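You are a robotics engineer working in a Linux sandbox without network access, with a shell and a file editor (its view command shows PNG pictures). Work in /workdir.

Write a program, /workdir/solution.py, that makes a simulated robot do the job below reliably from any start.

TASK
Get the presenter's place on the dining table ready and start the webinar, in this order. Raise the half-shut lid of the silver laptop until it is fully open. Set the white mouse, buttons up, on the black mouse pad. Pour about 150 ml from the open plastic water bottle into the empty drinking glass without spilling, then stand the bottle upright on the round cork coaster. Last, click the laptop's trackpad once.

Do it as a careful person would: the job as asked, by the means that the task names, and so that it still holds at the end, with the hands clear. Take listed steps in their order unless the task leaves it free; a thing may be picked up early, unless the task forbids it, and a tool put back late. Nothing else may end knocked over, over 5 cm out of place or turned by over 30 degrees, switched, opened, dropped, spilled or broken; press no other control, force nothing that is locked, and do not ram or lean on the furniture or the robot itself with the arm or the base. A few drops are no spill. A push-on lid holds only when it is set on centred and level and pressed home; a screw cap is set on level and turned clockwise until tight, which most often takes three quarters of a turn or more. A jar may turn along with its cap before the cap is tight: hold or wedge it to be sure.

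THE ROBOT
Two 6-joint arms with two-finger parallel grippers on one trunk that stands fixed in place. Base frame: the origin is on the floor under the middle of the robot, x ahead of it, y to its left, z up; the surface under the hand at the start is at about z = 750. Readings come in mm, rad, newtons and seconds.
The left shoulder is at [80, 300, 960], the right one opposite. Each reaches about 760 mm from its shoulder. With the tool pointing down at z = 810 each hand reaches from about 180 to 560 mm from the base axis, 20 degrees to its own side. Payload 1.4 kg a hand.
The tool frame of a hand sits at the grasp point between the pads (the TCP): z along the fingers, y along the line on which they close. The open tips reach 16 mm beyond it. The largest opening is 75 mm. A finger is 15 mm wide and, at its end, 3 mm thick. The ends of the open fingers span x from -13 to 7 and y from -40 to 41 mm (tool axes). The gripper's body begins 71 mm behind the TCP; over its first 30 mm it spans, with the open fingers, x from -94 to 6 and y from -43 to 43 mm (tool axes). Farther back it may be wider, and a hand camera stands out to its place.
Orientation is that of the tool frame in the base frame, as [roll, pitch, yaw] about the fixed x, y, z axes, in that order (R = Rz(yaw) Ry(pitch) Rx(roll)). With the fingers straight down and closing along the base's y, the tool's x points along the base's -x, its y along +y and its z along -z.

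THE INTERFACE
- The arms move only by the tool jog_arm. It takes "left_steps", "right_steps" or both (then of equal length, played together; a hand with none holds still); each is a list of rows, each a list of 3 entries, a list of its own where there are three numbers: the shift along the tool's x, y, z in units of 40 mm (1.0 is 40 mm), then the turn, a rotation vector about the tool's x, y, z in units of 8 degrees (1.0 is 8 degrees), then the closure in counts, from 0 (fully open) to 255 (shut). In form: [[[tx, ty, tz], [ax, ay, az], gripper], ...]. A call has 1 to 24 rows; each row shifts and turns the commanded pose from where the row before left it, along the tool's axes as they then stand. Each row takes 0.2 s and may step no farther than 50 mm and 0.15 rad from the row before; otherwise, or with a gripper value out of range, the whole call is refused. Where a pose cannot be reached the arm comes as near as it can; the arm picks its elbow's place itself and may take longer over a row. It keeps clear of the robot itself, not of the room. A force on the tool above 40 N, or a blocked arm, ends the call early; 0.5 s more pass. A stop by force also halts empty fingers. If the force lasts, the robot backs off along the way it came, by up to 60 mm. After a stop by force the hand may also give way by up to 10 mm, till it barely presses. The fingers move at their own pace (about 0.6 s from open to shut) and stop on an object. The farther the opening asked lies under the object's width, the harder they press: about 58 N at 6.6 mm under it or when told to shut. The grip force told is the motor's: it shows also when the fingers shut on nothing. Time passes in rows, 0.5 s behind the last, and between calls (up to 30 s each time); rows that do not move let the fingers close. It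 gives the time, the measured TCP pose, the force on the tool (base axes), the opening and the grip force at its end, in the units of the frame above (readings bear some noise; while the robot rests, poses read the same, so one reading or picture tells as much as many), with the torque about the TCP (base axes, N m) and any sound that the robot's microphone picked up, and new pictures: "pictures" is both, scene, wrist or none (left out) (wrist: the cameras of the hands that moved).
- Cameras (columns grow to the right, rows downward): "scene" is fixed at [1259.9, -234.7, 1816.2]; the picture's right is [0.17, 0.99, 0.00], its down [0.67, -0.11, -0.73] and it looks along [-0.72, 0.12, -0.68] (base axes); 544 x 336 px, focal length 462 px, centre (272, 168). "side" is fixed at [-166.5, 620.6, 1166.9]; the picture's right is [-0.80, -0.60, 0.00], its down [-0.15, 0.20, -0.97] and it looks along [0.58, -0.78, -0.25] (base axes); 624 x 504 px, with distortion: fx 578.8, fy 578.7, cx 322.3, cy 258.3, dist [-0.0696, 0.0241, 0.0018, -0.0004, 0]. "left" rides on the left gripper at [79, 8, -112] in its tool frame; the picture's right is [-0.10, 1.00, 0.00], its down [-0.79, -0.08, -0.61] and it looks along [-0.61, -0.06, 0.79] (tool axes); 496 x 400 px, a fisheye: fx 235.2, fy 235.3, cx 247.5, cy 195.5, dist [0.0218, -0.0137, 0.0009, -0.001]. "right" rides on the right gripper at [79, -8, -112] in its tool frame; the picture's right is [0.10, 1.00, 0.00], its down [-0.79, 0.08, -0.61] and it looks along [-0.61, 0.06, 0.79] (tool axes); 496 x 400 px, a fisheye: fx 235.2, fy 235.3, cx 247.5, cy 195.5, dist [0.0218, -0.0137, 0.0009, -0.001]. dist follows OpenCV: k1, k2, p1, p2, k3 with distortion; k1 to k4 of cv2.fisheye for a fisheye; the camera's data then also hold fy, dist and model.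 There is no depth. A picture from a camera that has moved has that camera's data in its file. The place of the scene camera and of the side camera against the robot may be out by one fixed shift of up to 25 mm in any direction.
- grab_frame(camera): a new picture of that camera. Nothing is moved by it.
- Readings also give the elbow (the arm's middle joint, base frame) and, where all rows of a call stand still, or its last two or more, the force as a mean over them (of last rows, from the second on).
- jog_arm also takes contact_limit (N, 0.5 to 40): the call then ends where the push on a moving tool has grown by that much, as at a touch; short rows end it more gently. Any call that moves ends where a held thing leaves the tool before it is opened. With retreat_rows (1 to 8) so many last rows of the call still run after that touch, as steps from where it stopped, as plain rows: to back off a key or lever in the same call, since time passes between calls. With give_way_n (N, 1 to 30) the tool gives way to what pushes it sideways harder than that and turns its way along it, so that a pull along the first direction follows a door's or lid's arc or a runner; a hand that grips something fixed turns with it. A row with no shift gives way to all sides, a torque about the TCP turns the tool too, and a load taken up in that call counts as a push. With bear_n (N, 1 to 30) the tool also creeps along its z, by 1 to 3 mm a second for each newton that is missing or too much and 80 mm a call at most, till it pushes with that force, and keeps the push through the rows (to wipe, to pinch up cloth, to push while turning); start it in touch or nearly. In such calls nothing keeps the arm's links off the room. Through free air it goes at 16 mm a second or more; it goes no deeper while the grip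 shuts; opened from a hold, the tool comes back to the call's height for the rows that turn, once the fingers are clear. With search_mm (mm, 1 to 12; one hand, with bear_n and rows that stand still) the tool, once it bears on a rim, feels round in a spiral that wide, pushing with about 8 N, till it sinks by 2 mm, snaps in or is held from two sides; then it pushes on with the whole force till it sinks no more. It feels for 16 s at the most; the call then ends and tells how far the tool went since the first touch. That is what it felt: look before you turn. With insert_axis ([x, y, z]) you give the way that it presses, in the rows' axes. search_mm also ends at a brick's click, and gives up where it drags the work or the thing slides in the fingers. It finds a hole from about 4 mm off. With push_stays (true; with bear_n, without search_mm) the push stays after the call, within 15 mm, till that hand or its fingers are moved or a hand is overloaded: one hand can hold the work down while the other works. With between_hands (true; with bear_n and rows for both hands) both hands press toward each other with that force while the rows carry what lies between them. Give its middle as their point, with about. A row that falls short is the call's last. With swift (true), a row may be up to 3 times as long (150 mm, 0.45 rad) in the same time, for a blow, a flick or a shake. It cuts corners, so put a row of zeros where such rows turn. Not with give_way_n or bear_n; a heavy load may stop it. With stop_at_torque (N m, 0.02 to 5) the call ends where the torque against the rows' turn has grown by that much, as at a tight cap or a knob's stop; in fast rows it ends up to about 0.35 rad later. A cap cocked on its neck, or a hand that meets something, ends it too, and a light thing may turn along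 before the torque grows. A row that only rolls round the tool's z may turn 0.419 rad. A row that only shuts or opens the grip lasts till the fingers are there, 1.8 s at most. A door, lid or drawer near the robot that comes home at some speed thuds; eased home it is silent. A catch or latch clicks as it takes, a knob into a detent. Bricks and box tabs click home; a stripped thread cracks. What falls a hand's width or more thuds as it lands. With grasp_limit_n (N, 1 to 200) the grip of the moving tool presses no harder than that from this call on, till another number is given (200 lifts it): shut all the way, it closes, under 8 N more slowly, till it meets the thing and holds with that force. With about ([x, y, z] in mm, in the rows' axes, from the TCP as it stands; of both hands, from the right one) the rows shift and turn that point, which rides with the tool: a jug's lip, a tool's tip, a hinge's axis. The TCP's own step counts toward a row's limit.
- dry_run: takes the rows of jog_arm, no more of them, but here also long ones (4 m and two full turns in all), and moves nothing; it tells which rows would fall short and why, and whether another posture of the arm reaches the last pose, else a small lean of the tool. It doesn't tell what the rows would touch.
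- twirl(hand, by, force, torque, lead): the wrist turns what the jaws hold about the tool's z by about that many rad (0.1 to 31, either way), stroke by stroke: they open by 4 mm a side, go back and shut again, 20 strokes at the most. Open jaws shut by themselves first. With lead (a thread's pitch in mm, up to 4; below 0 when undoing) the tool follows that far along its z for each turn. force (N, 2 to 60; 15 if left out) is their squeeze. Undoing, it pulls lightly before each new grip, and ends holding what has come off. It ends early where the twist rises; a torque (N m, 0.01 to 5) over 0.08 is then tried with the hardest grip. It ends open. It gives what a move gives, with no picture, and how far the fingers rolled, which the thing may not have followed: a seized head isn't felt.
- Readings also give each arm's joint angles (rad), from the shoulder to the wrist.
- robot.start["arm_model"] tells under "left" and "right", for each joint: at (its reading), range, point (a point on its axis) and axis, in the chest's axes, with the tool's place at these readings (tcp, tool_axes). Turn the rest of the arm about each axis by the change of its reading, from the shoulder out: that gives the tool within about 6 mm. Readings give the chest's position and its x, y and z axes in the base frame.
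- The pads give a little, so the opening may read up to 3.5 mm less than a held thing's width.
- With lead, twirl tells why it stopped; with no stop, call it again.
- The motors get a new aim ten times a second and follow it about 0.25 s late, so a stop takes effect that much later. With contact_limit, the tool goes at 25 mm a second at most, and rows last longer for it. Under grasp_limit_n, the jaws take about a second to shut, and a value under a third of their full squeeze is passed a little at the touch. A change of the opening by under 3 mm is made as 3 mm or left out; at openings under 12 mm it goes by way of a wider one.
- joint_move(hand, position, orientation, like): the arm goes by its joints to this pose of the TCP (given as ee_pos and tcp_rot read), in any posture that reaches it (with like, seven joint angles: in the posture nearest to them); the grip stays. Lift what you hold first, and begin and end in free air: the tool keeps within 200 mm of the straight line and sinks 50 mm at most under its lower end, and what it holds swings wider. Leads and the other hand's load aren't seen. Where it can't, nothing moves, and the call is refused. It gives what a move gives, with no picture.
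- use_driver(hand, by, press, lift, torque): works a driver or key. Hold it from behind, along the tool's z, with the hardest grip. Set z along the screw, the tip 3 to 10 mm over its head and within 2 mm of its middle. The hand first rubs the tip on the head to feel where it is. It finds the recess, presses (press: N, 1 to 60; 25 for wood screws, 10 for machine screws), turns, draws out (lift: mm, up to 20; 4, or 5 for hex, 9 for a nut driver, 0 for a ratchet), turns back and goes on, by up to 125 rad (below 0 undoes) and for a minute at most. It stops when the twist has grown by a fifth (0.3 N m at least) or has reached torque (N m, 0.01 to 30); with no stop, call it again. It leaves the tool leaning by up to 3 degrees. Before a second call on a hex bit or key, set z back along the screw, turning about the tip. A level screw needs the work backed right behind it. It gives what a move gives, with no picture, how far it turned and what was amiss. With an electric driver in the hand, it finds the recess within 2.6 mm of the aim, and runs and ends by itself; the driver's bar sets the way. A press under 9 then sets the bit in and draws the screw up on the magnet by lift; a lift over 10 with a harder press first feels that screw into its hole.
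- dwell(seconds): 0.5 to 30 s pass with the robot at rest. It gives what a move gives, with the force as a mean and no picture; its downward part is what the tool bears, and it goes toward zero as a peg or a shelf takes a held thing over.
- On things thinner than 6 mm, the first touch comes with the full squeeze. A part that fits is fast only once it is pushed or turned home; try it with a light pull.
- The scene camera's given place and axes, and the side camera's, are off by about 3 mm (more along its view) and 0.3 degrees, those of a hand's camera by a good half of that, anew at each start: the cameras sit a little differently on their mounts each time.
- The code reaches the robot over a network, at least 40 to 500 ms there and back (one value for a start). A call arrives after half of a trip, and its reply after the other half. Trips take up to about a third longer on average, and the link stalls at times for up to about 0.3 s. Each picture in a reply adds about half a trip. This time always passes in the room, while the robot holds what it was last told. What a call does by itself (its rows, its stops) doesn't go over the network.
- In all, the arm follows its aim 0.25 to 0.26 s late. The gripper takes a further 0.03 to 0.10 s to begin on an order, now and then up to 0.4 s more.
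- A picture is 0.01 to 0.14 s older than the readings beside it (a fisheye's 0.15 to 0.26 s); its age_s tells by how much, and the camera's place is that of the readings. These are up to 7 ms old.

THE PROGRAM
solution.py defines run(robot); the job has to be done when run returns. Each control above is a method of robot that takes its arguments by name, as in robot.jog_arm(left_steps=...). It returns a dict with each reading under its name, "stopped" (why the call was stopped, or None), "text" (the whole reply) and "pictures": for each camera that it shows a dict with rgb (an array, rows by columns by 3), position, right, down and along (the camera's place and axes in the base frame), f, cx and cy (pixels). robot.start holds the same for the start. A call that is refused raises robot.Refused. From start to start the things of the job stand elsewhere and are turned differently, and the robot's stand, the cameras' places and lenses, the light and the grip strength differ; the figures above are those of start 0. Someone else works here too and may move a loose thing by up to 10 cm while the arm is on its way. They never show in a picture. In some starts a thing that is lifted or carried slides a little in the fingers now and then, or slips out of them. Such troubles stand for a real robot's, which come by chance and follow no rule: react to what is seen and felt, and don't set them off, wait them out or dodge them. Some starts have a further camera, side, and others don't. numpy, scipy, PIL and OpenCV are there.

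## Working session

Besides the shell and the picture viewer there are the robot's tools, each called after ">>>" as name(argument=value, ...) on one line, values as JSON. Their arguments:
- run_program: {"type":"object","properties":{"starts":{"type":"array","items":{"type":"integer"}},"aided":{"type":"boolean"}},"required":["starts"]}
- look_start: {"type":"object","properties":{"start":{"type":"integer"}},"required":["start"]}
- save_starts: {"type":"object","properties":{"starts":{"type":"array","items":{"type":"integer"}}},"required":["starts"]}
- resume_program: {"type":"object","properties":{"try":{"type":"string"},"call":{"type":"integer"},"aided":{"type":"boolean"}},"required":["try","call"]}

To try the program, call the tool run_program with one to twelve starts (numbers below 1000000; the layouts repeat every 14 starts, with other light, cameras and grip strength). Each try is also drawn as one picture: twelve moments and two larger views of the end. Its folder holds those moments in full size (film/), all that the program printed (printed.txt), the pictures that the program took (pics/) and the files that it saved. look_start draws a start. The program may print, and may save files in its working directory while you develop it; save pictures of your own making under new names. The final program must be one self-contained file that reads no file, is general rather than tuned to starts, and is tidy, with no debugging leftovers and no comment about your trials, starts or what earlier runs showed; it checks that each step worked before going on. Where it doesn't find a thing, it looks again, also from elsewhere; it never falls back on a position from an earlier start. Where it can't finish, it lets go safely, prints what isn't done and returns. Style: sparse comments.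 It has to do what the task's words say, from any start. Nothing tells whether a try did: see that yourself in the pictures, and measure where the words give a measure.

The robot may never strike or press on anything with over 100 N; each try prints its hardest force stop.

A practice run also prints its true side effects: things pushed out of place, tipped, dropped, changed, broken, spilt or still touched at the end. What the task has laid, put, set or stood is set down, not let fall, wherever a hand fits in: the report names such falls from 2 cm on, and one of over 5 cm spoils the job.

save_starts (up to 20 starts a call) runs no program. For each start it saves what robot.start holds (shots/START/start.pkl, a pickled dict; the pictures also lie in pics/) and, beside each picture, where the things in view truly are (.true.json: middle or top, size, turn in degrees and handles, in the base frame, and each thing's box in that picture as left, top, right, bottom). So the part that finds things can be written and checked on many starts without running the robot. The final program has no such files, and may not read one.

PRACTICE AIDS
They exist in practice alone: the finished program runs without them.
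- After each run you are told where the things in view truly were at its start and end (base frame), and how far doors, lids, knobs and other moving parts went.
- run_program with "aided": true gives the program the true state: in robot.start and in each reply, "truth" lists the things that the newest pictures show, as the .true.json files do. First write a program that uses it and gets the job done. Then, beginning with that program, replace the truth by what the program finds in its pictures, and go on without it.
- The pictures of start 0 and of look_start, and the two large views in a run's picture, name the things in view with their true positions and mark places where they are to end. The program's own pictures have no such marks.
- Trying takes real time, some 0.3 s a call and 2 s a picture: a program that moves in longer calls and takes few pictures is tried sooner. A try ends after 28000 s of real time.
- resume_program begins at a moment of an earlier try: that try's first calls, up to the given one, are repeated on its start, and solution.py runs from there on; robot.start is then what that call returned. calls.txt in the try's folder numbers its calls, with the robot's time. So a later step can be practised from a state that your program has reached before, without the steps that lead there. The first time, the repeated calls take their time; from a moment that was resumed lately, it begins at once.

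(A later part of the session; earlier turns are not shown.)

```bash
cd /workdir && ls -t dev | head -60 | tr '\n' ' '; echo; for r in runs/029* runs/03[0-7]*; do echo "$r: $(ls $r | grep -v -e film -e pics -e solution | tr '\n' ' ') $(head -c 300 $r/printed.txt | tr '\n' '|')"; done; cat dev/t127.py | head -40; cat dev/logwrap.py
```

```text
vs.py vh.py vi.py pk9.py vg.py pk8.py pk7.py pk6.py pk5.py pk4.py pk3.py pk2.py pk1.py pk.py pt2.py pt.py vf.py same.py mem.py scr3.py rt3.py rp3.py inject.py rt2.py rt.py ideal.py r8.py r9.py scr2.py scr.py logwrap.py g5.py d2.py g4.py g3.py g2.py grips.py mk15.py t127.py t126.py t125.py mk14.py t124.py t123.py t122.py t121.py p1.py verify.py h2.py f5.py h1.py f4.py f3.py f2.py f1.py checks.py mkchecks.py b3.py armov.py b2r.py 
runs/029_start121: calls.txt log.pkl notes.pkl printed.txt titles.pkl trace.txt  1111111111111111111111111111111111111111|
runs/030_start121: calls.txt printed.txt titles.png  398.1 [732.6, 191.9, 791.7] click [-0.4, 0.8, 7.3] [1.0]|400.2 [738.6, 193.4, 804.1] None [5.9, -1.6, -1.9] [-0.0]|
runs/031_start121: calls.txt printed.txt titles.png  397.5 [735.4, 192.0, 799.2] None [-5.2, 2.1, 2.7] [-0.0]|398.8 [734.2, 192.8, 795.2] click [0.7, -0.2, 3.4] [0.8]|400.4 [733.8, 193.0, 792.0] None [6.4, -2.0, 5.8] [1.0]|402.5 [739.2, 191.8, 805.2] None [-6.4, 1.4, -0.9] [-0.0]|
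runs/032_start121: calls.txt log.pkl notes.pkl printed.txt titles.png trace.txt  ('1', ['trackpad'])|('1', ['trackpad'])|('1', ['trackpad'])|('1', ['trackpad'])|[654.2 184.4 766. ] 38.74321673967866 [ 0.6 -0.1 -0.8] {'name': 'left arrow key', 'centre': [656.0, 185.0, 765.0], 'handles': [[656.0, 185.0, 767.0]], 'moves': 'slides', 'axis': [0.0, 0.0, -1.0], 'now': -0.0, 'shut_open'
runs/033_start110: calls.txt log.pkl notes.pkl printed.txt titles.pkl trace.txt  
runs/033_start114: calls.txt log.pkl notes.pkl printed.txt titles.pkl trace.txt  
runs/033_start121: calls.txt log.pkl notes.pkl printed.txt titles.pkl trace.txt  
runs/034_start121: calls.txt log.pkl notes.pkl printed.txt titles.pkl trace.txt  
runs/035_start110: calls.txt log.pkl notes.pkl printed.txt titles.pkl trace.txt  (np.float64(36.19621774833135), array([  0.,  24., -75.]), np.float64(10.498756086851813))|
runs/035_start111: calls.txt log.pkl notes.pkl printed.txt titles.pkl trace.txt  (np.float64(36.19621774833135), array([  0.,  24., -75.]), np.float64(10.498756086851927))|
runs/035_start112: calls.txt log.pkl notes.pkl printed.txt titles.pkl trace.txt  (np.float64(36.19621774833134), array([ 0., 24., 75.]), np.float64(10.4987560868517))|
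runs/035_start114: calls.txt log.pkl notes.pkl printed.txt titles.pkl trace.txt  (np.float64(35.94353535498164), array([ 0., 24., 75.]), np.float64(10.498756086851927))|
runs/035_start115: calls.txt log.pkl notes.pkl printed.txt titles.pkl trace.txt  (np.float64(36.19621774833135), array([  0.,  24., -75.]), np.float64(10.498756086851927))|
runs/035_start121: calls.txt log.pkl notes.pkl printed.txt titles.pkl trace.txt  (np.float64(36.19621774833136), array([ 0., 24., 75.]), np.float64(10.49875608685204))|
runs/036_start110: calls.txt log.pkl notes.pkl printed.txt titles.pkl trace.txt  [-127.   25. -116.] [ -4.  60.  81. -22.  -4. -58.]|
runs/036_start111: calls.txt log.pkl notes.pkl printed.txt titles.pkl trace.txt  [-127.   25. -112.] [  1.  58.  84. -25.  -4. -58.]|
runs/036_start112: calls.txt log.pkl notes.pkl printed.txt titles.pkl trace.txt  [127.  25.  94.] [-19.  54.  95. -31.   5.  58.]|
runs/036_start116: calls.txt log.pkl notes.pkl printed.txt titles.pkl trace.txt  [-127.   25. -116.] [ -4.  60.  80. -22.  -4. -58.]|
runs/036_start119: calls.txt log.pkl notes.pkl printed.txt titles.pkl trace.txt  [127.  25. 104.] [ -9.  58.  84. -24.   5.  58.]|
runs/036_start121: calls.txt log.pkl notes.pkl printed.txt titles.pkl trace.txt  [-127.   25. -115.] [ -4.  71.  57.  -9.  -4. -58.]|
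runs/037_start121: calls.txt printed.txt  (800.8, None, [-0.0])|1.0 (797.7, None, [-0.0]) 10|1.25 (797.2, None, [-0.0]) 14|1.5 (799.4, None, [-0.0]) 18|1.75 (798.4, None, [-0.0]) 19|2.0 (799.1, None, [-0.0]) 20|2.25 (799.8, None, [-0.0]) 21|2.5 (800.5, None, [-0.0]) 21|2.75 (797.3, None, [-0.0]) 53|
exec(open('/workdir/dev/replay.py').read())
def width(c):
    c=c.astype(float);teal=(c[...,1]-c[...,2]>30).mean(1)>0.35;y=np.nonzero(teal)[0]
    c=c[y.min()+2:y.max()-1];x=np.nonzero((c[...,1]-c[...,2]>30).mean(0)>0.5)[0];c=c[:,x.min()+2:x.max()-8]
    x=np.nonzero(np.sort(c[...,2],0)[-3:].mean(0)>110)[0];return x.max()-x.min()
ALL=[]
for f in sorted(p for a in sys.argv[1:] for p in glob.glob(f'runs/{a}/titles.pkl')):
    out=pickle.load(open(f,'rb'));w0=width(out[0][3]);R=[(o[0],o[1],o[2],width(o[3])/w0) for o in out];ALL+=[r+(f,) for r in R]
    print(f,' '.join(f'{r[0][0]}{100*r[3]:.0f}' for r in R))
    if len(out)<15:
        for r in R: print(r[0],np.round(r[1],1),r[2])
ims=[label(np.hstack([np.zeros((36,110,3),np.uint8),o[3]]).copy(),f'{o[0]} {o[2]}') for o in out[:60]]
while len(ims)%15: ims.append(0*ims[0])
cv2.imwrite('view/a.png',np.hstack([np.vstack(ims[k:k+15]) for k in range(0,len(ims),15)]))
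pickle.dump(ALL,open('cache/titles2.pkl','wb'))


import pickle as _pickle, traceback as _tb, time as _time
np.set_printoptions(precision=1,suppress=True,linewidth=200)
_NAMES={'glass':'drinking glass','bottle':'water bottle','coaster':'cork coaster','pad':'mouse pad','mouse':'computer mouse','laptop':'laptop lid'}
class _Log:
    def __init__(self, robot):
        self._r=robot; self.start=robot.start; self.Refused=robot.Refused; self.notes=[]; self.T={}; self.trace=[]
        self.log=[('start',None,self.start)]
    def __getattr__(self,name):
        f=getattr(self._r,name)
        def call(**k):
            r=f(**k); self.log.append((name,k,r))
            self.T.update({t['name']:t for t in r.get('truth') or []})
            if r.get('heard'): self.say('HEARD',r['heard'])
            if r.get('stopped'): self.say('STOP',r['stopped'][:100])
            return r
        return call
    def say(self,*a): self.trace.append(f'{len(self.log)-1} '+' '.join(str(x) for x in a))
    def errs(self,at):
        out=[]
        for n,s in at.items():
            t=self.T.get(_NAMES[n])
            if t is None: out.append(f'{n[:3]} {s[:2].round()}');continue
            d=s[:2]-np.array(t['pivot' if n=='laptop' else 'centre'][:2])
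            out.append(f'{n[:3]} {d[0]:.0f},{d[1]:.0f}'+(f' {np.degrees(s[3]):.1f}/{t["now"]}' if n=='laptop' else ''))
        return '; '.join(out)
_L=None
def _wrap(cls,name,show):
    f=getattr(cls,name)
    def g(self,*a,**k):
        t0=_time.process_time()
        try: r=f(self,*a,**k)
        except Exception as e:
            _L.say(name,'!!',type(e).__name__,str(e)[:80],show(self,a,None) if name=='check' else '');raise
        _L.say(name,show(self,a,r),f'[{_time.process_time()-t0:.0f}s]');return r
    setattr(cls,name,g)
_fmt=lambda x:str([np.round(y,2).tolist() if not isinstance(y,str) else y for y in x if not (isinstance(y,np.ndarray) and y.ndim>1)])
_wrap(Watch,'check',lambda s,a,r:f'{a} '+_L.errs(s.at))
_wrap(Watch,'survey',lambda s,a,r:f'{s.lost} '+_L.errs(s.at))
_wrap(Watch,'seek',lambda s,a,r:f'{a} '+_L.errs(s.at))
_wrap(Job,'choose',lambda s,a,r:a[0].__name__+_fmt(r))
_wrap(Job,'plan_bottle',lambda s,a,r:_fmt(r))
_wrap(Job,'reach',lambda s,a,r:f'{a[:2]} err {s.rig.pose(a[0])[0]-a[2]()[0][-1]}')
_wrap(Job,'take',lambda s,a,r:f'{a[:2]} gap {s.width} weigh {s.rig.weigh(a[0]):.2f} z {s.rig.pose(a[0])[0][2]:.0f} {_L.T.get(_NAMES[a[1]],{}).get("foot_top_z")}')
_wrap(Job,'carry',lambda s,a,r:f'err {s.rig.pose(s.hand)[0]-a[0]}')
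_wrap(Job,'set_down',lambda s,a,r:f'{a[0]}')
def _grip(s,a,r):
    p,R=s.rig.pose(s.hand);foot,axis=bottle_grip(*s.grip);t=_L.T.get('water bottle')
    return f'{np.degrees(s.grip[0]):.1f} {np.array(s.grip[1:])} tilt {np.degrees(np.arccos((R@axis)[2])):.1f} load {s.rig.load[s.hand]:.2f}'+(f' true {t["tilt"]} err {p+R@(foot+106.5*axis)-t["centre"]}' if t else '')
_wrap(Job,'sight_grip',_grip)
_wrap(Job,'plan_pour',lambda s,a,r:f'{np.degrees(r[:2])} cost {r[2][0][0]:.1f} eye {(lambda p,R:p+R@CAMERA_AT)(*fk(other_hand(s.hand),r[2][0][1]))-s.at["glass"]}')
def _gauge(s,a,r):
    v=a[0];_L.notes.append(('gauge',len(_L.log)-1,v.pos,v.R,s.glass,s.before.pos,s.before.R))
    return f'{r} wet {s.wet} t {_L.log[-2][2].get("time_s")} tilt {_L.T.get("water bottle",{}).get("tilt")}'
_wrap(Gauge,'update',_gauge)
for _n in ('open_lid','move_mouse','pour','stand_bottle','click','put_aside','right_bottle'): _wrap(Job,_n,lambda s,a,r:f'END t={s.rig.read["time_s"]}')
def _try(f):
    def g(self):
        try: f(self)
        except (Trouble,Again): raise
        except Exception: print(_tb.format_exc()[-1200:]);raise
    return g
Job.work,Job.finish=_try(Job.work),_try(Job.finish)
_run=run
def run(robot):
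    global _L
    L=_L=_Log(robot)
    try: _run(L)
    except Exception: print(_tb.format_exc()[-900:])
    finally:
        _pickle.dump(L.log,open('log.pkl','wb')); _pickle.dump(L.notes,open('notes.pkl','wb')); open('trace.txt','w').write('\n'.join(L.trace)+'\n')
```

```bash
cd /workdir; ls; grep -n "def press" -A75 src/job.py | head -200; cat exp/press_lib.py
```

```text
__pycache__
bak
cache
dev
exp
pics
runs
shots
solution.py
src
start0
view
404:    def press(self, hand, spot, axes):
405-        """One brisk stroke down and one up: a fingertip that lingers at the surface taps it more than once."""
406-        rig = self.rig
407-        trim = rig.trim(hand, rig.joints(hand))
408-        down, up = ([fk(hand, rig.command(hand, q) + trim) for q in ik(hand, *press_poses(hand, spot, axes, heights))[0]]
409-                    for heights in ([28, 21, 15, 10, 5, 0, -19, -48, -70], [-45, -12, 21, 40]))
410-        stopped = rig.jog(hand, down)
411-        self.clicks += (rig.read.get("heard") or "").count("click")
412-        rig.jog(hand, up[2:] if stopped else up)
413-
414-
415-def run(robot):
416-    job = Job(robot)
417-    for part in (job.work, job.finish):
418-        try:
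419-            part()
420-        except Exception as reason:
421-            print("Stopped:", reason)
422-    if job.clicks > 1:
423-        print(f"The trackpad clicked {job.clicks} times.")
424-    left = [words for words, _ in job.to_do()]
425-    print("Not done: " + "; ".join(left) if left else f"All done, with about {millilitres(job.level):.0f} ml in the glass.")


def rank_spot(world,hand,spot,pitches):
    found=[];out=spot-arm_base(hand)
    for turn,pitch,roll in itertools.product(*map(np.radians,([-15,0,15],pitches,[0,-30,30]))):
        axes=tool_axes(np.arctan2(out[1],out[0])+turn,pitch,roll)
        if ik(hand,spot-15*axes[:,2],axes)[1]>0.1:
            score=rate(world,hand,press_poses(hand,spot,axes,[70,35,0]),skip=("laptop",),gap=0,slack={"table":30})
            found.append((score+10*pitch-6*abs(turn)-6*abs(roll),axes))
    return sorted(found,key=lambda f:-f[0])
class Lab:
    def __init__(s,robot):
        s.robot=robot;s.job=job=Job(robot);job.watch.survey();job.open_lid();job.take_stock();s.g=job.rig;s.W=job.world
        job.watch.check('laptop');job.keep_near(*s.W.laptop.front_corners())
        s.h,s.spot,s.best=job.choose(rank_presses)
        job.reach(s.h,"laptop",lambda:press_poses(s.h,s.spot,s.best,[90,60,35]),0,1)
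    def rows_for(s,h,spot,ax,mm,kg):
        g=s.g;trim=g.trim(h,g.joints(h))
        return [fk(h,g.command(h,q)+trim) for q in ik(h,*press_poses(h,spot,ax,mm,kg))[0]]
    def title(s):
        v=s.g.snap('scene');a,b=np.meshgrid(np.linspace(170,-70,160),np.linspace(222,170,36));L=s.W.laptop
        return cv2.remap(v.rgb[:,:,::-1].copy(),v.project(L.hinge+np.stack([a,b,0*a],-1)@L.lid_axes().T).astype(np.float32),None,cv2.INTER_CUBIC)
    def hover(s,h,spot,ax,mm=(60,35)):
        g=s.g;P,R=press_poses(h,spot,ax,list(mm))
        g.glide(h,[g.joints(h),ik(h,P[0],R[0])[0]],100);g.settle(h,P[0],R[0],2,1)
        g.glide(h,straight(h,g.pose(h),(P[1],R[1]))[0],40,keep_trim=True);g.settle(h,P[1],R[1],tries=3)
    def poke(s,h,spot,ax,mm=[28,21,15,10,6,2,-2,-6,-6,-6,-6],kg=[0]*8+[.15,.4,.6]):
        g=s.g;rows=s.rows_for(h,spot,ax,mm,kg);st=g.jog(h,rows);n=(g.read.get('heard') or '').count('click')
        keys=[t['name'] for t in g.read.get('truth') or [] if t.get('moves')=='slides' and t['now']>0.5]
        if not st: g.jog(h,rows[-2:-5:-1]+rows[1::-1])
        return f"{n}{'s' if st else ''}{'+' if g.read.get('heard') and not st else ''}",keys
```

```bash
cd /workdir; ls runs | tail -60; cat exp/e16.py exp/e17.py exp/e18.py; cat dev/t127.py
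```

```text
041_start0
041_start10
041_start13
041_start2
041_start4
041_start8
042_start1
042_start12
042_start16
042_start3
042_start4
042_start6
043_start147
043_start148
043_start149
043_start150
043_start151
043_start152
043_start153
043_start154
043_start155
043_start156
043_start157
043_start158
044_start159
044_start160
044_start161
044_start162
044_start163
044_start164
044_start165
044_start166
044_start167
044_start168
044_start169
044_start170
045_start165
045_start171
045_start172
045_start173
045_start174
045_start175
045_start176
045_start177
045_start178
045_start179
045_start180
045_start181
046_start182
046_start183
046_start184
046_start185
046_start186
046_start187
046_start188
046_start189
046_start190
046_start191
046_start192
046_start193


def rank_spot(world,hand,spot,pitches):
    found=[];out=spot-arm_base(hand)
    for turn,pitch,roll in itertools.product(*map(np.radians,([-15,0,15],pitches,[0,-30,30]))):
        axes=tool_axes(np.arctan2(out[1],out[0])+turn,pitch,roll)
        if ik(hand,spot-15*axes[:,2],axes)[1]>0.1:
            score=rate(world,hand,press_poses(hand,spot,axes,[70,35,0]),skip=("laptop",),gap=0,slack={"table":30})
            found.append((score+10*pitch-6*abs(turn)-6*abs(roll),axes))
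    return sorted(found,key=lambda f:-f[0])
class Lab:
    def __init__(s,robot):
        s.robot=robot;s.job=job=Job(robot);job.watch.survey();job.open_lid();job.take_stock();s.g=job.rig;s.W=job.world
        job.watch.check('laptop');job.keep_near(*s.W.laptop.front_corners())
        s.h,s.spot,s.best=job.choose(rank_presses)
        job.reach(s.h,"laptop",lambda:press_poses(s.h,s.spot,s.best,[90,60,35]),0,1)
    def rows_for(s,h,spot,ax,mm,kg):
        g=s.g;trim=g.trim(h,g.joints(h))
        return [fk(h,g.command(h,q)+trim) for q in ik(h,*press_poses(h,spot,ax,mm,kg))[0]]
    def title(s):
        v=s.g.snap('scene');a,b=np.meshgrid(np.linspace(170,-70,160),np.linspace(222,170,36));L=s.W.laptop
        return cv2.remap(v.rgb[:,:,::-1].copy(),v.project(L.hinge+np.stack([a,b,0*a],-1)@L.lid_axes().T).astype(np.float32),None,cv2.INTER_CUBIC)
    def hover(s,h,spot,ax,mm=(60,35)):
        g=s.g;P,R=press_poses(h,spot,ax,list(mm))
        g.glide(h,[g.joints(h),ik(h,P[0],R[0])[0]],100);g.settle(h,P[0],R[0],2,1)
        g.glide(h,straight(h,g.pose(h),(P[1],R[1]))[0],40,keep_trim=True);g.settle(h,P[1],R[1],tries=3)
    def poke(s,h,spot,ax,mm=[28,21,15,10,6,2,-2,-6,-6,-6,-6],kg=[0]*8+[.15,.4,.6]):
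        g=s.g;rows=s.rows_for(h,spot,ax,mm,kg);st=g.jog(h,rows);n=(g.read.get('heard') or '').count('click')
        keys=[t['name'] for t in g.read.get('truth') or [] if t.get('moves')=='slides' and t['now']>0.5]
        if not st: g.jog(h,rows[-2:-5:-1]+rows[1::-1])
        return f"{n}{'s' if st else ''}{'+' if g.read.get('heard') and not st else ''}",keys
PROF={'a':(12,[-13,-38,-60]),'b':(6,[-19,-44,-60]),'c':(12,[-28,-60]),'d':(12,[-3,-18,-33,-48,-60]),'w':(10,[.14,.28,.40])}
N=10
def run(robot):
    import pickle
    s=Lab(robot);h=s.h;W=s.W;g=s.g;rng=np.random.default_rng(int(abs(s.spot[0])*10));out=[('start',[],'',s.title())]
    o=other_hand(h);b=np.r_[W.laptop.hinge[:2]+[-4,-596],770];kax=rank_spot(W,o,b,range(40,86,5))[0][1]
    s.job.reach(o,"laptop",lambda:press_poses(o,b,kax,[90,60,35]),0,1)
    def reset():
        nonlocal b
        t=robot.T.get('clicker back button')
        if t and np.linalg.norm(np.array(t['handles'][0])[:2]-b[:2])>2.5: b=np.r_[t['handles'][0][:2],770.];s.hover(o,b,kax)
        rows=s.rows_for(o,b,kax,[10,-10,-35,-35,0,35],0)
        for _ in range(1): g.jog(o,rows*4)
        n=(g.read.get('heard') or '').count('click')
        if n<5: g.jog(o,rows*2)
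    s.hover(o,b,kax);g.snap(o);s.hover(h,s.spot,s.best)
    corners=np.array([[x,y,15.5] for x in(-5,7) for y in(-3,3)])
    def tip():
        p,R=g.pose(h);return (p+corners@R.T)[:,2].min()-766
    def rows(mm,trim): return [fk(h,g.command(h,q)+trim) for q in ik(h,*press_poses(h,s.spot,s.best,mm))[0]]
    trim=g.trim(h,g.joints(h));off=0
    for i in range(N):
        v=list(PROF)[i%len(PROF)];h0,mm=PROF[v];heard='';H=[]
        for _ in range(4):
            want=h0+rng.uniform(-2,2)
            g.jog(h,rows([want+off+12,want+off+5,want+off],trim));z=tip();H.append(z);off+=0.4*(want-z)
            if g.read.get('heard'): heard+='?'
            q0=ik(h,*g.aim[h])[0]
            if v=='w': R=[fk(h,q0+[0,0,0,m,0,0]) for m in mm]
            else: R=rows(np.array(mm)+off+want-h0,trim)
            st=g.jog(h,R);heard+=str((g.read.get('heard') or '').count('click'))+('s' if st and 'force' in st else 'b' if st else '')
            g.jog(h,(R[-2::-1] if not st else [])+[fk(h,q0)]+rows([want+off+22],trim))
            if g.read.get('heard'): heard+='+'
        out.append((v,H,heard,s.title()))
        reset()
        if i%5==4: out.append(('reset',[],'',s.title()));g.snap(o)
        del robot.log[1:]
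    pickle.dump(out,open('titles.pkl','wb'))


def rank_spot(world,hand,spot,pitches):
    found=[];out=spot-arm_base(hand)
    for turn,pitch,roll in itertools.product(*map(np.radians,([-15,0,15],pitches,[0,-30,30]))):
        axes=tool_axes(np.arctan2(out[1],out[0])+turn,pitch,roll)
        if ik(hand,spot-15*axes[:,2],axes)[1]>0.1:
            score=rate(world,hand,press_poses(hand,spot,axes,[70,35,0]),skip=("laptop",),gap=0,slack={"table":30})
            found.append((score+10*pitch-6*abs(turn)-6*abs(roll),axes))
    return sorted(found,key=lambda f:-f[0])
class Lab:
    def __init__(s,robot):
        s.robot=robot;s.job=job=Job(robot);job.watch.survey();job.open_lid();job.take_stock();s.g=job.rig;s.W=job.world
        job.watch.check('laptop');job.keep_near(*s.W.laptop.front_corners())
        s.h,s.spot,s.best=job.choose(rank_presses)
        job.reach(s.h,"laptop",lambda:press_poses(s.h,s.spot,s.best,[90,60,35]),0,1)
    def rows_for(s,h,spot,ax,mm,kg):
        g=s.g;trim=g.trim(h,g.joints(h))
        return [fk(h,g.command(h,q)+trim) for q in ik(h,*press_poses(h,spot,ax,mm,kg))[0]]
    def title(s):
        v=s.g.snap('scene');a,b=np.meshgrid(np.linspace(170,-70,160),np.linspace(222,170,36));L=s.W.laptop
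        return cv2.remap(v.rgb[:,:,::-1].copy(),v.project(L.hinge+np.stack([a,b,0*a],-1)@L.lid_axes().T).astype(np.float32),None,cv2.INTER_CUBIC)
    def hover(s,h,spot,ax,mm=(60,35)):
        g=s.g;P,R=press_poses(h,spot,ax,list(mm))
        g.glide(h,[g.joints(h),ik(h,P[0],R[0])[0]],100);g.settle(h,P[0],R[0],2,1)
        g.glide(h,straight(h,g.pose(h),(P[1],R[1]))[0],40,keep_trim=True);g.settle(h,P[1],R[1],tries=3)
    def poke(s,h,spot,ax,mm=[28,21,15,10,6,2,-2,-6,-6,-6,-6],kg=[0]*8+[.15,.4,.6]):
        g=s.g;rows=s.rows_for(h,spot,ax,mm,kg);st=g.jog(h,rows);n=(g.read.get('heard') or '').count('click')
        keys=[t['name'] for t in g.read.get('truth') or [] if t.get('moves')=='slides' and t['now']>0.5]
        if not st: g.jog(h,rows[-2:-5:-1]+rows[1::-1])
        return f"{n}{'s' if st else ''}{'+' if g.read.get('heard') and not st else ''}",keys
def tips(gap): return np.array([[x,y,15.5] for x in(-5,7) for y in(-3-gap/2,3+gap/2)])
def pp(hand,spot,axes,mm,gap):
    c=tips(gap)@axes.T
    q=ik(hand,spot-c[c[:,2]<c[:,2].min()+1].mean(0),axes)[0];by=droop(hand,q)
    k=np.linalg.norm(fk(hand,q+by/2)[0]-fk(hand,q-by/2)[0])
    return fk(hand,q+np.outer(-np.array(mm)/k,by))
def rank_side(world,hand,spot,gap):
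    found=[];out=spot-arm_base(hand)
    for turn,pitch,roll in itertools.product(*map(np.radians,([-15,0,15],range(21,60,3),[-90,90,-75,75]))):
        axes=tool_axes(np.arctan2(out[1],out[0])+turn,pitch,roll);poses=pp(hand,spot,axes,[70,35,0],gap)
        if ik(hand,*poses)[1].min()>0.1:
            c,r=world.spheres(hand,ik(hand,*poses)[0][2:],gap)
            heel=(world.laptop.base()(c[0])-r)[np.linalg.norm(c[0]-spot,axis=1)>75].min()
            score=rate(world,hand,poses,skip=("laptop",),gap=gap,slack={"table":10})
            found.append((score+2*min(heel,10)-30*pitch-6*abs(turn),np.degrees([turn,pitch,roll]),heel,axes))
    return sorted(found,key=lambda f:-f[0])
BLOCKS=[(0,{'a':(12,[-13,-38,-60]),'c':(12,[-28,-60])},10),
        (50,{'f':(10,[6,2,-2,-6,-10,-14,-19,-25,-33,-45,-60]),'g':(12,[-3,-18,-33,-48,-60]),'h':(12,[-18,-48,-60])},18)]
def run(robot):
    import pickle
    s=Lab(robot);h=s.h;W=s.W;g=s.g;rng=np.random.default_rng(int(abs(s.spot[0])*10));out=[('start',[],'',s.title())]
    o=other_hand(h);b=np.r_[W.laptop.hinge[:2]+[-4,-596],770];kax=rank_spot(W,o,b,range(40,86,5))[0][1]
    s.job.reach(o,"laptop",lambda:press_poses(o,b,kax,[90,60,35]),0,1)
    def aim():
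        nonlocal b
        t=robot.T.get('clicker back button')
        if t and np.linalg.norm(np.array(t['handles'][0])[:2]-b[:2])>2.5: b=np.r_[t['handles'][0][:2],770.];s.hover(o,b,kax)
    def reset():
        aim();rows=s.rows_for(o,b,kax,[10,-10,-35,-35,0,35],0);g.jog(o,rows*4)
        if (g.read.get('heard') or '').count('click')<5: g.jog(o,rows*2)
    s.hover(o,b,kax);g.snap(o)
    for gap,PROF,N in BLOCKS:
        ax=s.best
        if gap:
            s.job.back_off(h,*(x[0] for x in press_poses(h,s.spot,s.best,[110])))
            r=rank_side(W,h,s.spot,gap);print(r[0][:3]);ax=r[0][3]
            s.job.reach(h,"laptop",lambda:pp(h,s.spot,ax,[90,60,35],gap),gap,1)
        def tip():
            p,R=g.pose(h);return (p+tips(g.gap(h))@R.T)[:,2].min()-766
        def rows(mm): return [fk(h,g.command(h,q)+trim) for q in ik(h,*pp(h,s.spot,ax,mm,gap))[0]]
        trim=g.trim(h,g.joints(h));off=0
        for i in range(N):
            v=list(PROF)[i%len(PROF)];h0,mm=PROF[v];heard='';H=[]
            for _ in range(4):
                want=h0+rng.uniform(-2,2)
                g.jog(h,rows([want+off+12,want+off+5,want+off]));z=tip();H.append(z);off+=0.3*(want-z)
                if g.read.get('heard'): heard+='?'
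                q0=ik(h,*g.aim[h])[0]
                R=rows(np.array(mm)+off+want-h0)
                st=g.jog(h,R);heard+=str((g.read.get('heard') or '').count('click'))+('s' if st and 'force' in st else 'b' if st else '')
                g.jog(h,(rows(np.array([-30,0,15,35])+off) if not st else rows([want+off+10,want+off+22])))
                if g.read.get('heard'): heard+='+'
            out.append((v,H,heard,s.title()))
            reset()
            if i%6==5: out.append(('reset',[],'',s.title()));g.snap(o)
            del robot.log[1:]
            pickle.dump(out,open('titles.pkl','wb'))


def rank_spot(world,hand,spot,pitches):
    found=[];out=spot-arm_base(hand)
    for turn,pitch,roll in itertools.product(*map(np.radians,([-15,0,15],pitches,[0,-30,30]))):
        axes=tool_axes(np.arctan2(out[1],out[0])+turn,pitch,roll)
        if ik(hand,spot-15*axes[:,2],axes)[1]>0.1:
            score=rate(world,hand,press_poses(hand,spot,axes,[70,35,0]),skip=("laptop",),gap=0,slack={"table":30})
            found.append((score+10*pitch-6*abs(turn)-6*abs(roll),axes))
    return sorted(found,key=lambda f:-f[0])
class Lab:
    def __init__(s,robot):
        s.robot=robot;s.job=job=Job(robot);job.watch.survey();job.open_lid();job.take_stock();s.g=job.rig;s.W=job.world
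        job.watch.check('laptop');job.keep_near(*s.W.laptop.front_corners())
        s.h,s.spot,s.best=job.choose(rank_presses)
        job.reach(s.h,"laptop",lambda:press_poses(s.h,s.spot,s.best,[90,60,35]),0,1)
    def rows_for(s,h,spot,ax,mm,kg):
        g=s.g;trim=g.trim(h,g.joints(h))
        return [fk(h,g.command(h,q)+trim) for q in ik(h,*press_poses(h,spot,ax,mm,kg))[0]]
    def title(s):
        v=s.g.snap('scene');a,b=np.meshgrid(np.linspace(170,-70,160),np.linspace(222,170,36));L=s.W.laptop
        return cv2.remap(v.rgb[:,:,::-1].copy(),v.project(L.hinge+np.stack([a,b,0*a],-1)@L.lid_axes().T).astype(np.float32),None,cv2.INTER_CUBIC)
    def hover(s,h,spot,ax,mm=(60,35)):
        g=s.g;P,R=press_poses(h,spot,ax,list(mm))
        g.glide(h,[g.joints(h),ik(h,P[0],R[0])[0]],100);g.settle(h,P[0],R[0],2,1)
        g.glide(h,straight(h,g.pose(h),(P[1],R[1]))[0],40,keep_trim=True);g.settle(h,P[1],R[1],tries=3)
    def poke(s,h,spot,ax,mm=[28,21,15,10,6,2,-2,-6,-6,-6,-6],kg=[0]*8+[.15,.4,.6]):
        g=s.g;rows=s.rows_for(h,spot,ax,mm,kg);st=g.jog(h,rows);n=(g.read.get('heard') or '').count('click')
        keys=[t['name'] for t in g.read.get('truth') or [] if t.get('moves')=='slides' and t['now']>0.5]
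        if not st: g.jog(h,rows[-2:-5:-1]+rows[1::-1])
        return f"{n}{'s' if st else ''}{'+' if g.read.get('heard') and not st else ''}",keys
def tips(gap): return np.array([[x,y,15.5] for x in(-5,7) for y in(-3-gap/2,3+gap/2)])
def pp(hand,spot,axes,t,m):
    c=tips(0)@axes.T;p=spot-c[c[:,2]<c[:,2].min()+1].mean(0)
    q=ik(hand,p,axes)[0];by=droop(hand,q);k=np.linalg.norm(fk(hand,q+by/2)[0]-fk(hand,q-by/2)[0])
    line=unit(spot-chain(hand,q)[2]);d=UP-line[2]*line;d/=d[2];t=np.array(t,float)
    return fk(hand,ik(hand,p+t[:,None]*d,np.repeat(axes[None],len(t),0))[0]-np.outer(np.array(m)/k,by))
PROF={'D':([0]*9,[45,35,28,21,15,-10,-40,-66,-72]),
      'p':([40,30,24,2,-20,-20,-20],[0,0,0,0,0,-25,-42]),
      'q':([40,30,22,12,2,-8,-18,-20,-20],[0,0,0,0,0,0,-6,-25,-42])}
N=27
def run(robot):
    import pickle
    s=Lab(robot);h=s.h;W=s.W;g=s.g;rng=np.random.default_rng(int(abs(s.spot[0])*10));out=[('start',[],'',s.title())]
    o=other_hand(h);b=np.r_[W.laptop.hinge[:2]+[-4,-596],770];kax=rank_spot(W,o,b,range(40,86,5))[0][1]
    s.job.reach(o,"laptop",lambda:press_poses(o,b,kax,[90,60,35]),0,1)
    def reset():
        nonlocal b
        g.snap(o);t=robot.T.get('clicker back button')
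        if t and np.linalg.norm(np.array(t['handles'][0])[:2]-b[:2])>3: b=np.r_[t['handles'][0][:2],770.]-[1,0,0];s.hover(o,b,kax,(45,35))
        rows=s.rows_for(o,b,kax,[5,-25,-35,-5,35],0);g.jog(o,rows*4)
        if (g.read.get('heard') or '').count('click')<5: g.jog(o,rows)
    s.hover(o,b,kax);ax=s.best;trim=g.trim(h,g.joints(h))
    print(np.degrees(Rotation.from_matrix(ax).as_euler('xyz')).round(),np.degrees(g.joints(h)).round())
    def tip():
        p,R=g.pose(h);c=p+tips(0)@R.T;return c[c[:,2].argmin()]-s.spot
    for i in range(N):
        v=list(PROF)[i%len(PROF)];t,m=PROF[v];heard='';H=[]
        for _ in range(4):
            spot=s.spot+rng.uniform(-1,1,3)*[5,5,3]
            R=[fk(h,g.command(h,q)+trim) for q in ik(h,*pp(h,spot,ax,t,m))[0]]
            if _==0: g.glide(h,[g.joints(h),ik(h,*pp(h,spot,ax,t,m))[0][1]],60,keep_trim=True)
            z=tip()[2]
            st=g.jog(h,R[2:]);heard+=str((g.read.get('heard') or '').count('click'))+('s' if st and 'force' in st else 'b' if st else '')
            H.append((z,*(tip()-spot+s.spot)))
            g.jog(h,(R[-2:1:-1] if not st else [R[3],R[2]])+[R[0],R[1]])
            if g.read.get('heard'): heard+='+'
        out.append((v,H,heard,s.title()))
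        reset();out.append(('reset',[],'',s.title()))
        del robot.log[1:]
        pickle.dump(out,open('titles.pkl','wb'))
exec(open('/workdir/dev/replay.py').read())
def width(c):
    c=c.astype(float);teal=(c[...,1]-c[...,2]>30).mean(1)>0.35;y=np.nonzero(teal)[0]
    c=c[y.min()+2:y.max()-1];x=np.nonzero((c[...,1]-c[...,2]>30).mean(0)>0.5)[0];c=c[:,x.min()+2:x.max()-8]
    x=np.nonzero(np.sort(c[...,2],0)[-3:].mean(0)>110)[0];return x.max()-x.min()
ALL=[]
for f in sorted(p for a in sys.argv[1:] for p in glob.glob(f'runs/{a}/titles.pkl')):
    out=pickle.load(open(f,'rb'));w0=width(out[0][3]);R=[(o[0],o[1],o[2],width(o[3])/w0) for o in out];ALL+=[r+(f,) for r in R]
    print(f,' '.join(f'{r[0][0]}{100*r[3]:.0f}' for r in R))
    if len(out)<15:
        for r in R: print(r[0],np.round(r[1],1),r[2])
ims=[label(np.hstack([np.zeros((36,110,3),np.uint8),o[3]]).copy(),f'{o[0]} {o[2]}') for o in out[:60]]
while len(ims)%15: ims.append(0*ims[0])
cv2.imwrite('view/a.png',np.hstack([np.vstack(ims[k:k+15]) for k in range(0,len(ims),15)]))
pickle.dump(ALL,open('cache/titles2.pkl','wb'))
```

```bash
cd /workdir; sed -n 372,413p src/job.py; grep -n "def press_poses" -A45 src/plan.py; ls runs/046_start185 | head; tail -12 runs/046_start185/calls.txt | cut -c1-400; cat runs/046_start185/printed.txt | tail -20
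```

```text
                rise = gauge.update(rig.snap(observer)) - self.level
                rate, then = max(rise, 0) / (rig.read["time_s"] - then), rig.read["time_s"]
                self.level = gauge.level
        finally:
            lean(50, 0.45)
        self.level = gauge.update(rig.snap(observer))

    def stand_bottle(self):
        if not self.thing:
            self.watch.check("bottle", "coaster")
            self.pick_bottle(*self.plan_bottle(False))
        self.watch.check("coaster")
        self.put_bottle(self.seat("coaster"))
        self.watch.check("bottle")

    def put_bottle(self, foot):
        score, heading, lift = rank_stands(self.world, self.hand, self.grip, foot, ())[0]
        if score < -6:
            raise Trouble("the bottle cannot be stood there")
        self.carry(*bottle_pose(self.grip, foot + 22 * UP, heading))
        self.set_down(foot, *approach_poses(bottle_pose(self.grip, foot, heading), lift), 75)

    def click(self):
        self.watch.check("laptop")
        if len(self.to_do()) > 1:
            raise Again("an earlier step no longer holds")
        self.keep_near(*self.world.laptop.front_corners())
        hand, spot, axes = self.choose(rank_presses)
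        entry = self.reach(hand, "laptop", lambda: press_poses(hand, spot, axes, [90, 60, 35]), 0, 1)
        self.press(hand, spot, axes)
        self.back_off(hand, *entry)

    def press(self, hand, spot, axes):
        """One brisk stroke down and one up: a fingertip that lingers at the surface taps it more than once."""
        rig = self.rig
        trim = rig.trim(hand, rig.joints(hand))
        down, up = ([fk(hand, rig.command(hand, q) + trim) for q in ik(hand, *press_poses(hand, spot, axes, heights))[0]]
                    for heights in ([28, 21, 15, 10, 5, 0, -19, -48, -70], [-45, -12, 21, 40]))
        stopped = rig.jog(hand, down)
        self.clicks += (rig.read.get("heard") or "").count("click")
        rig.jog(hand, up[2:] if stopped else up)

128:def press_poses(hand, spot, axes, millimetres):
129-    """The tool's poses on the line along which the soft arm gives way to an upward push on the shut fingertips.
130-
131-    Aims beyond the spot on this line press straight down, so the tips do not skid."""
132-    corners = np.array([[x, y, 15.5] for x in (-5, 7) for y in (-3, 3)]) @ axes.T
133-    q = ik(hand, spot - corners[corners[:, 2] < corners[:, 2].min() + 1].mean(0), axes)[0]
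134-    by_kg = droop(hand, q)
135-    mm_per_kg = np.linalg.norm(fk(hand, q + by_kg / 2)[0] - fk(hand, q - by_kg / 2)[0])
136-    return fk(hand, q - np.outer(millimetres, by_kg) / mm_per_kg)
137-
138-
139-def rank_presses(world, hand):
140-    """Flat fingers rate best: they bounce least."""
141-    laptop, found = world.laptop, []
142-    for off in (0, -20, 20):
143-        spot = laptop.hinge + TRACKPAD_AT * laptop.front + off * laptop.along + (LAPTOP_TOP - HINGE_Z) * UP
144-        out = spot - arm_base(hand)
145-        for turn, pitch, roll in itertools.product(*map(np.radians, ([-15, 0, 15], range(33, 70, 3), [0, -30, 30, -60, 60]))):
146-            axes = tool_axes(np.arctan2(out[1], out[0]) + turn, pitch, roll)
147-            if ik(hand, spot - 15 * axes[:, 2], axes)[1] > 0.1:
148-                poses = press_poses(hand, spot, axes, [70, 35, 0])
149-                centres, radii = world.spheres(hand, ik(hand, *poses)[0][2:], 0)
150-                heel = (laptop.base()(centres[0]) - radii)[np.linalg.norm(centres[0] - spot, axis=1) > 45].min()
151-                score = rate(world, hand, poses, skip=("laptop",), gap=0, slack={"table": 10})
152-                found.append((score + 2 * min(heel, 10) - 30 * pitch - 0.15 * abs(off) - 6 * abs(turn) - 2 * abs(roll), spot, axes))
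153-    return sorted(found, key=lambda f: -f[0])
calls.txt
film
film.png
pics
printed.txt
solution.py
362 394.0 s jog_arm
363 395.1 s jog_arm
364 396.1 s jog_arm
365 397.2 s jog_arm
366 398.6 s jog_arm
367 399.7 s jog_arm
368 402.1 s jog_arm
369 403.6 s jog_arm
370 405.7 s jog_arm
371 407.3 s jog_arm
372 411.4 s jog_arm
373 412.6 s jog_arm
All done, with about 150 ml in the glass.
```

```bash
cd /workdir; for r in 033 034 035 036 037; do python3 dev/t127.py "${r}_*" 2>&1 | cut -c1-330 | head -30; done; ls -d runs/03[3-7]*
```

```text
Traceback (most recent call last):
  File "/workdir/dev/t127.py", line 8, in <module>
    out=pickle.load(open(f,'rb'));w0=width(out[0][3]);R=[(o[0],o[1],o[2],width(o[3])/w0) for o in out];ALL+=[r+(f,) for r in R]
                                                                         ~~~~~^^^^^^
  File "/workdir/dev/t127.py", line 5, in width
    x=np.nonzero(np.sort(c[...,2],0)[-3:].mean(0)>110)[0];return x.max()-x.min()
                                                                 ~~~~~^^
ValueError: zero-size array to reduction operation maximum which has no identity
runs/034_start121/titles.pkl s100 a42 b42 c42 d46 w46 r99 a41 b46 c41 d46 w46 r99
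start [] 
a [25.2  8.6  3.7  3.1] 1111
b [11.  10.4  2.7  3.1] 1111
c [ 8.2  6.9 11.  16.3] 1111
d [10.2  9.5  8.9 14. ] 1111
w [11.  20.6 15.6 18.9] 111s1
reset [] 
a [16.8  5.5  6.5  3.6] 1111
b [7.3 3.6 5.8 6.4] 1111
c [ 5.   8.7  7.7 14.5] 1111
d [ 8.7 12.1  7.5 13.5] 1111
w [16.3 20.3 14.7 16.8] 1111
reset [] 
runs/035_start110/titles.pkl s100 a45 c41 a41 c45 a45 c45 r98 a45 c45 a42 c42 f45 g45 h45 f45 g45 h45 r45 f45 g45 h45 f45 g45 h45 r45 f45 g45 h45 f45 g45 h45 r45
runs/035_start111/titles.pkl s100 a44 c42 a41 c43 a42 c44 r103 a43 c44 a43 c42 f40 g41 h50 f43 g47 h46 r47 f48 g47 h45 f40 g40 h42 r42 f48 g48 h43 f42 g41 h46 r45
runs/035_start112/titles.pkl s100 a42 c40 a41 c41 a41 c40 r101 a40 c45 a45 c46 f46 g45 h41 f41 g40 h45 r45 f45 g46 h46 f46 g46 h46 r46 f46 g41 h46 f46 g45 h45 r45
runs/035_start114/titles.pkl s100 a41 c40 a40 c40 a39 c41 r98 a41 c41 a44 c45 f46 g46 h41 f42 g46 h39 r98 f40 g88 h96 f96 g96 h96 r96 f96 g96 h96 f96 g96 h96 r96
runs/035_start115/titles.pkl s100 a41 c41 a41 c41 a41 c41 r99 a41 c41 a41 c46 f41 g46 h42 f41 g46 h41 r100 f41 g46 h46 f46 g46 h45 r45 f46 g45 h45 f46 g46 h46 r46
runs/035_start121/titles.pkl s100 a41 c46 a46 c42 a46 c46 r100 a46 c46 a41 c42 f42 g42 h42 f46 g41 h41 r99 f41 g46 h46 f41 g46 h46 r46 f46 g46 h46 f45 g45 h45 r45
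/workdir/dev/t127.py:4: RuntimeWarning: Mean of empty slice.
  c=c[y.min()+2:y.max()-1];x=np.nonzero((c[...,1]-c[...,2]>30).mean(0)>0.5)[0];c=c[:,x.min()+2:x.max()-8]
numpy/_core/_methods.py:136: RuntimeWarning: invalid value encountered in divide
  ret = um.true_divide(
runs/036_start110/titles.pkl s100 D42 r62 p46 r42 q46 r100 D46 r100 p46 r100 q46 r100 D41 r89 p45 r41 q45 r99 D41 r99 p41 r97 q44 r89 D45 r45 p45 r98 q41 r41 D44 r44 p45 r61 q45 r45 D45 r45 p43 r43 q44 r44 D43 r43 p39 r39 q39 r39 D41 r41 p39 r37 q38 r38
runs/036_start111/titles.pkl s100 D42 r99 p40 r40 q46 r46 D44 r44 p44 r44 q46 r46 D47 r39 p43 r43 q45 r100 D44 r101 p41 r99 q45 r100 D40 r100 p41 r100 q43 r98 D42 r97 p37 r98 q37 r99 D40 r99 p41 r99 q40 r60 D38 r59 p33 r88 q39 r96 D32 r96 p35 r53 q28 r90
runs/036_start112/titles.pkl s100 D42 r71 p46 r101 q46 r62 D46 r102 p46 r102 q46 r69 D45 r62 p45 r41 q46 r46 D46 r46 p45 r45 q41 r41 D41 r41 p44 r44 q45 r45 D45 r45 p45 r45 q41 r41 D45 r45 p46 r46 q45 r46 D45 r45 p45 r45 q45 r45 D44 r44 p44 r44 q44 r45
runs/036_start116/titles.pkl s100 D45 r91 p45 r99 q45 r45 D45 r45 p45 r45 q45 r45 D45 r45 p45 r45 q45 r45 D44 r44 p44 r44 q44 r44 D45 r45 p44 r44 q44 r44 D44 r44 p44 r44 q44 r44 D44 r44 p44 r44 q44 r44 D44 r44 p43 r44 q44 r44 D44 r44 p44 r44 q44 r44
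Traceback (most recent call last):
  File "/workdir/dev/t127.py", line 8, in <module>
    out=pickle.load(open(f,'rb'));w0=width(out[0][3]);R=[(o[0],o[1],o[2],width(o[3])/w0) for o in out];ALL+=[r+(f,) for r in R]
                                                                         ~~~~~^^^^^^
  File "/workdir/dev/t127.py", line 4, in width
    c=c[y.min()+2:y.max()-1];x=np.nonzero((c[...,1]-c[...,2]>30).mean(0)>0.5)[0];c=c[:,x.min()+2:x.max()-8]
                                                                                       ~~~~~^^
ValueError: zero-size array to reduction operation minimum which has no identity
Traceback (most recent call last):
  File "/workdir/dev/t127.py", line 12, in <module>
    ims=[label(np.hstack([np.zeros((36,110,3),np.uint8),o[3]]).copy(),f'{o[0]} {o[2]}') for o in out[:60]]
                                                                                                 ^^^
NameError: name 'out' is not defined. Did you mean: 'oct'?
runs/033_start110
runs/033_start114
runs/033_start121
runs/034_start121
runs/035_start110
runs/035_start111
runs/035_start112
runs/035_start114
runs/035_start115
runs/035_start121
runs/036_start110
runs/036_start111
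runs/036_start112
runs/036_start116
runs/036_start119
runs/036_start121
runs/037_start121
```

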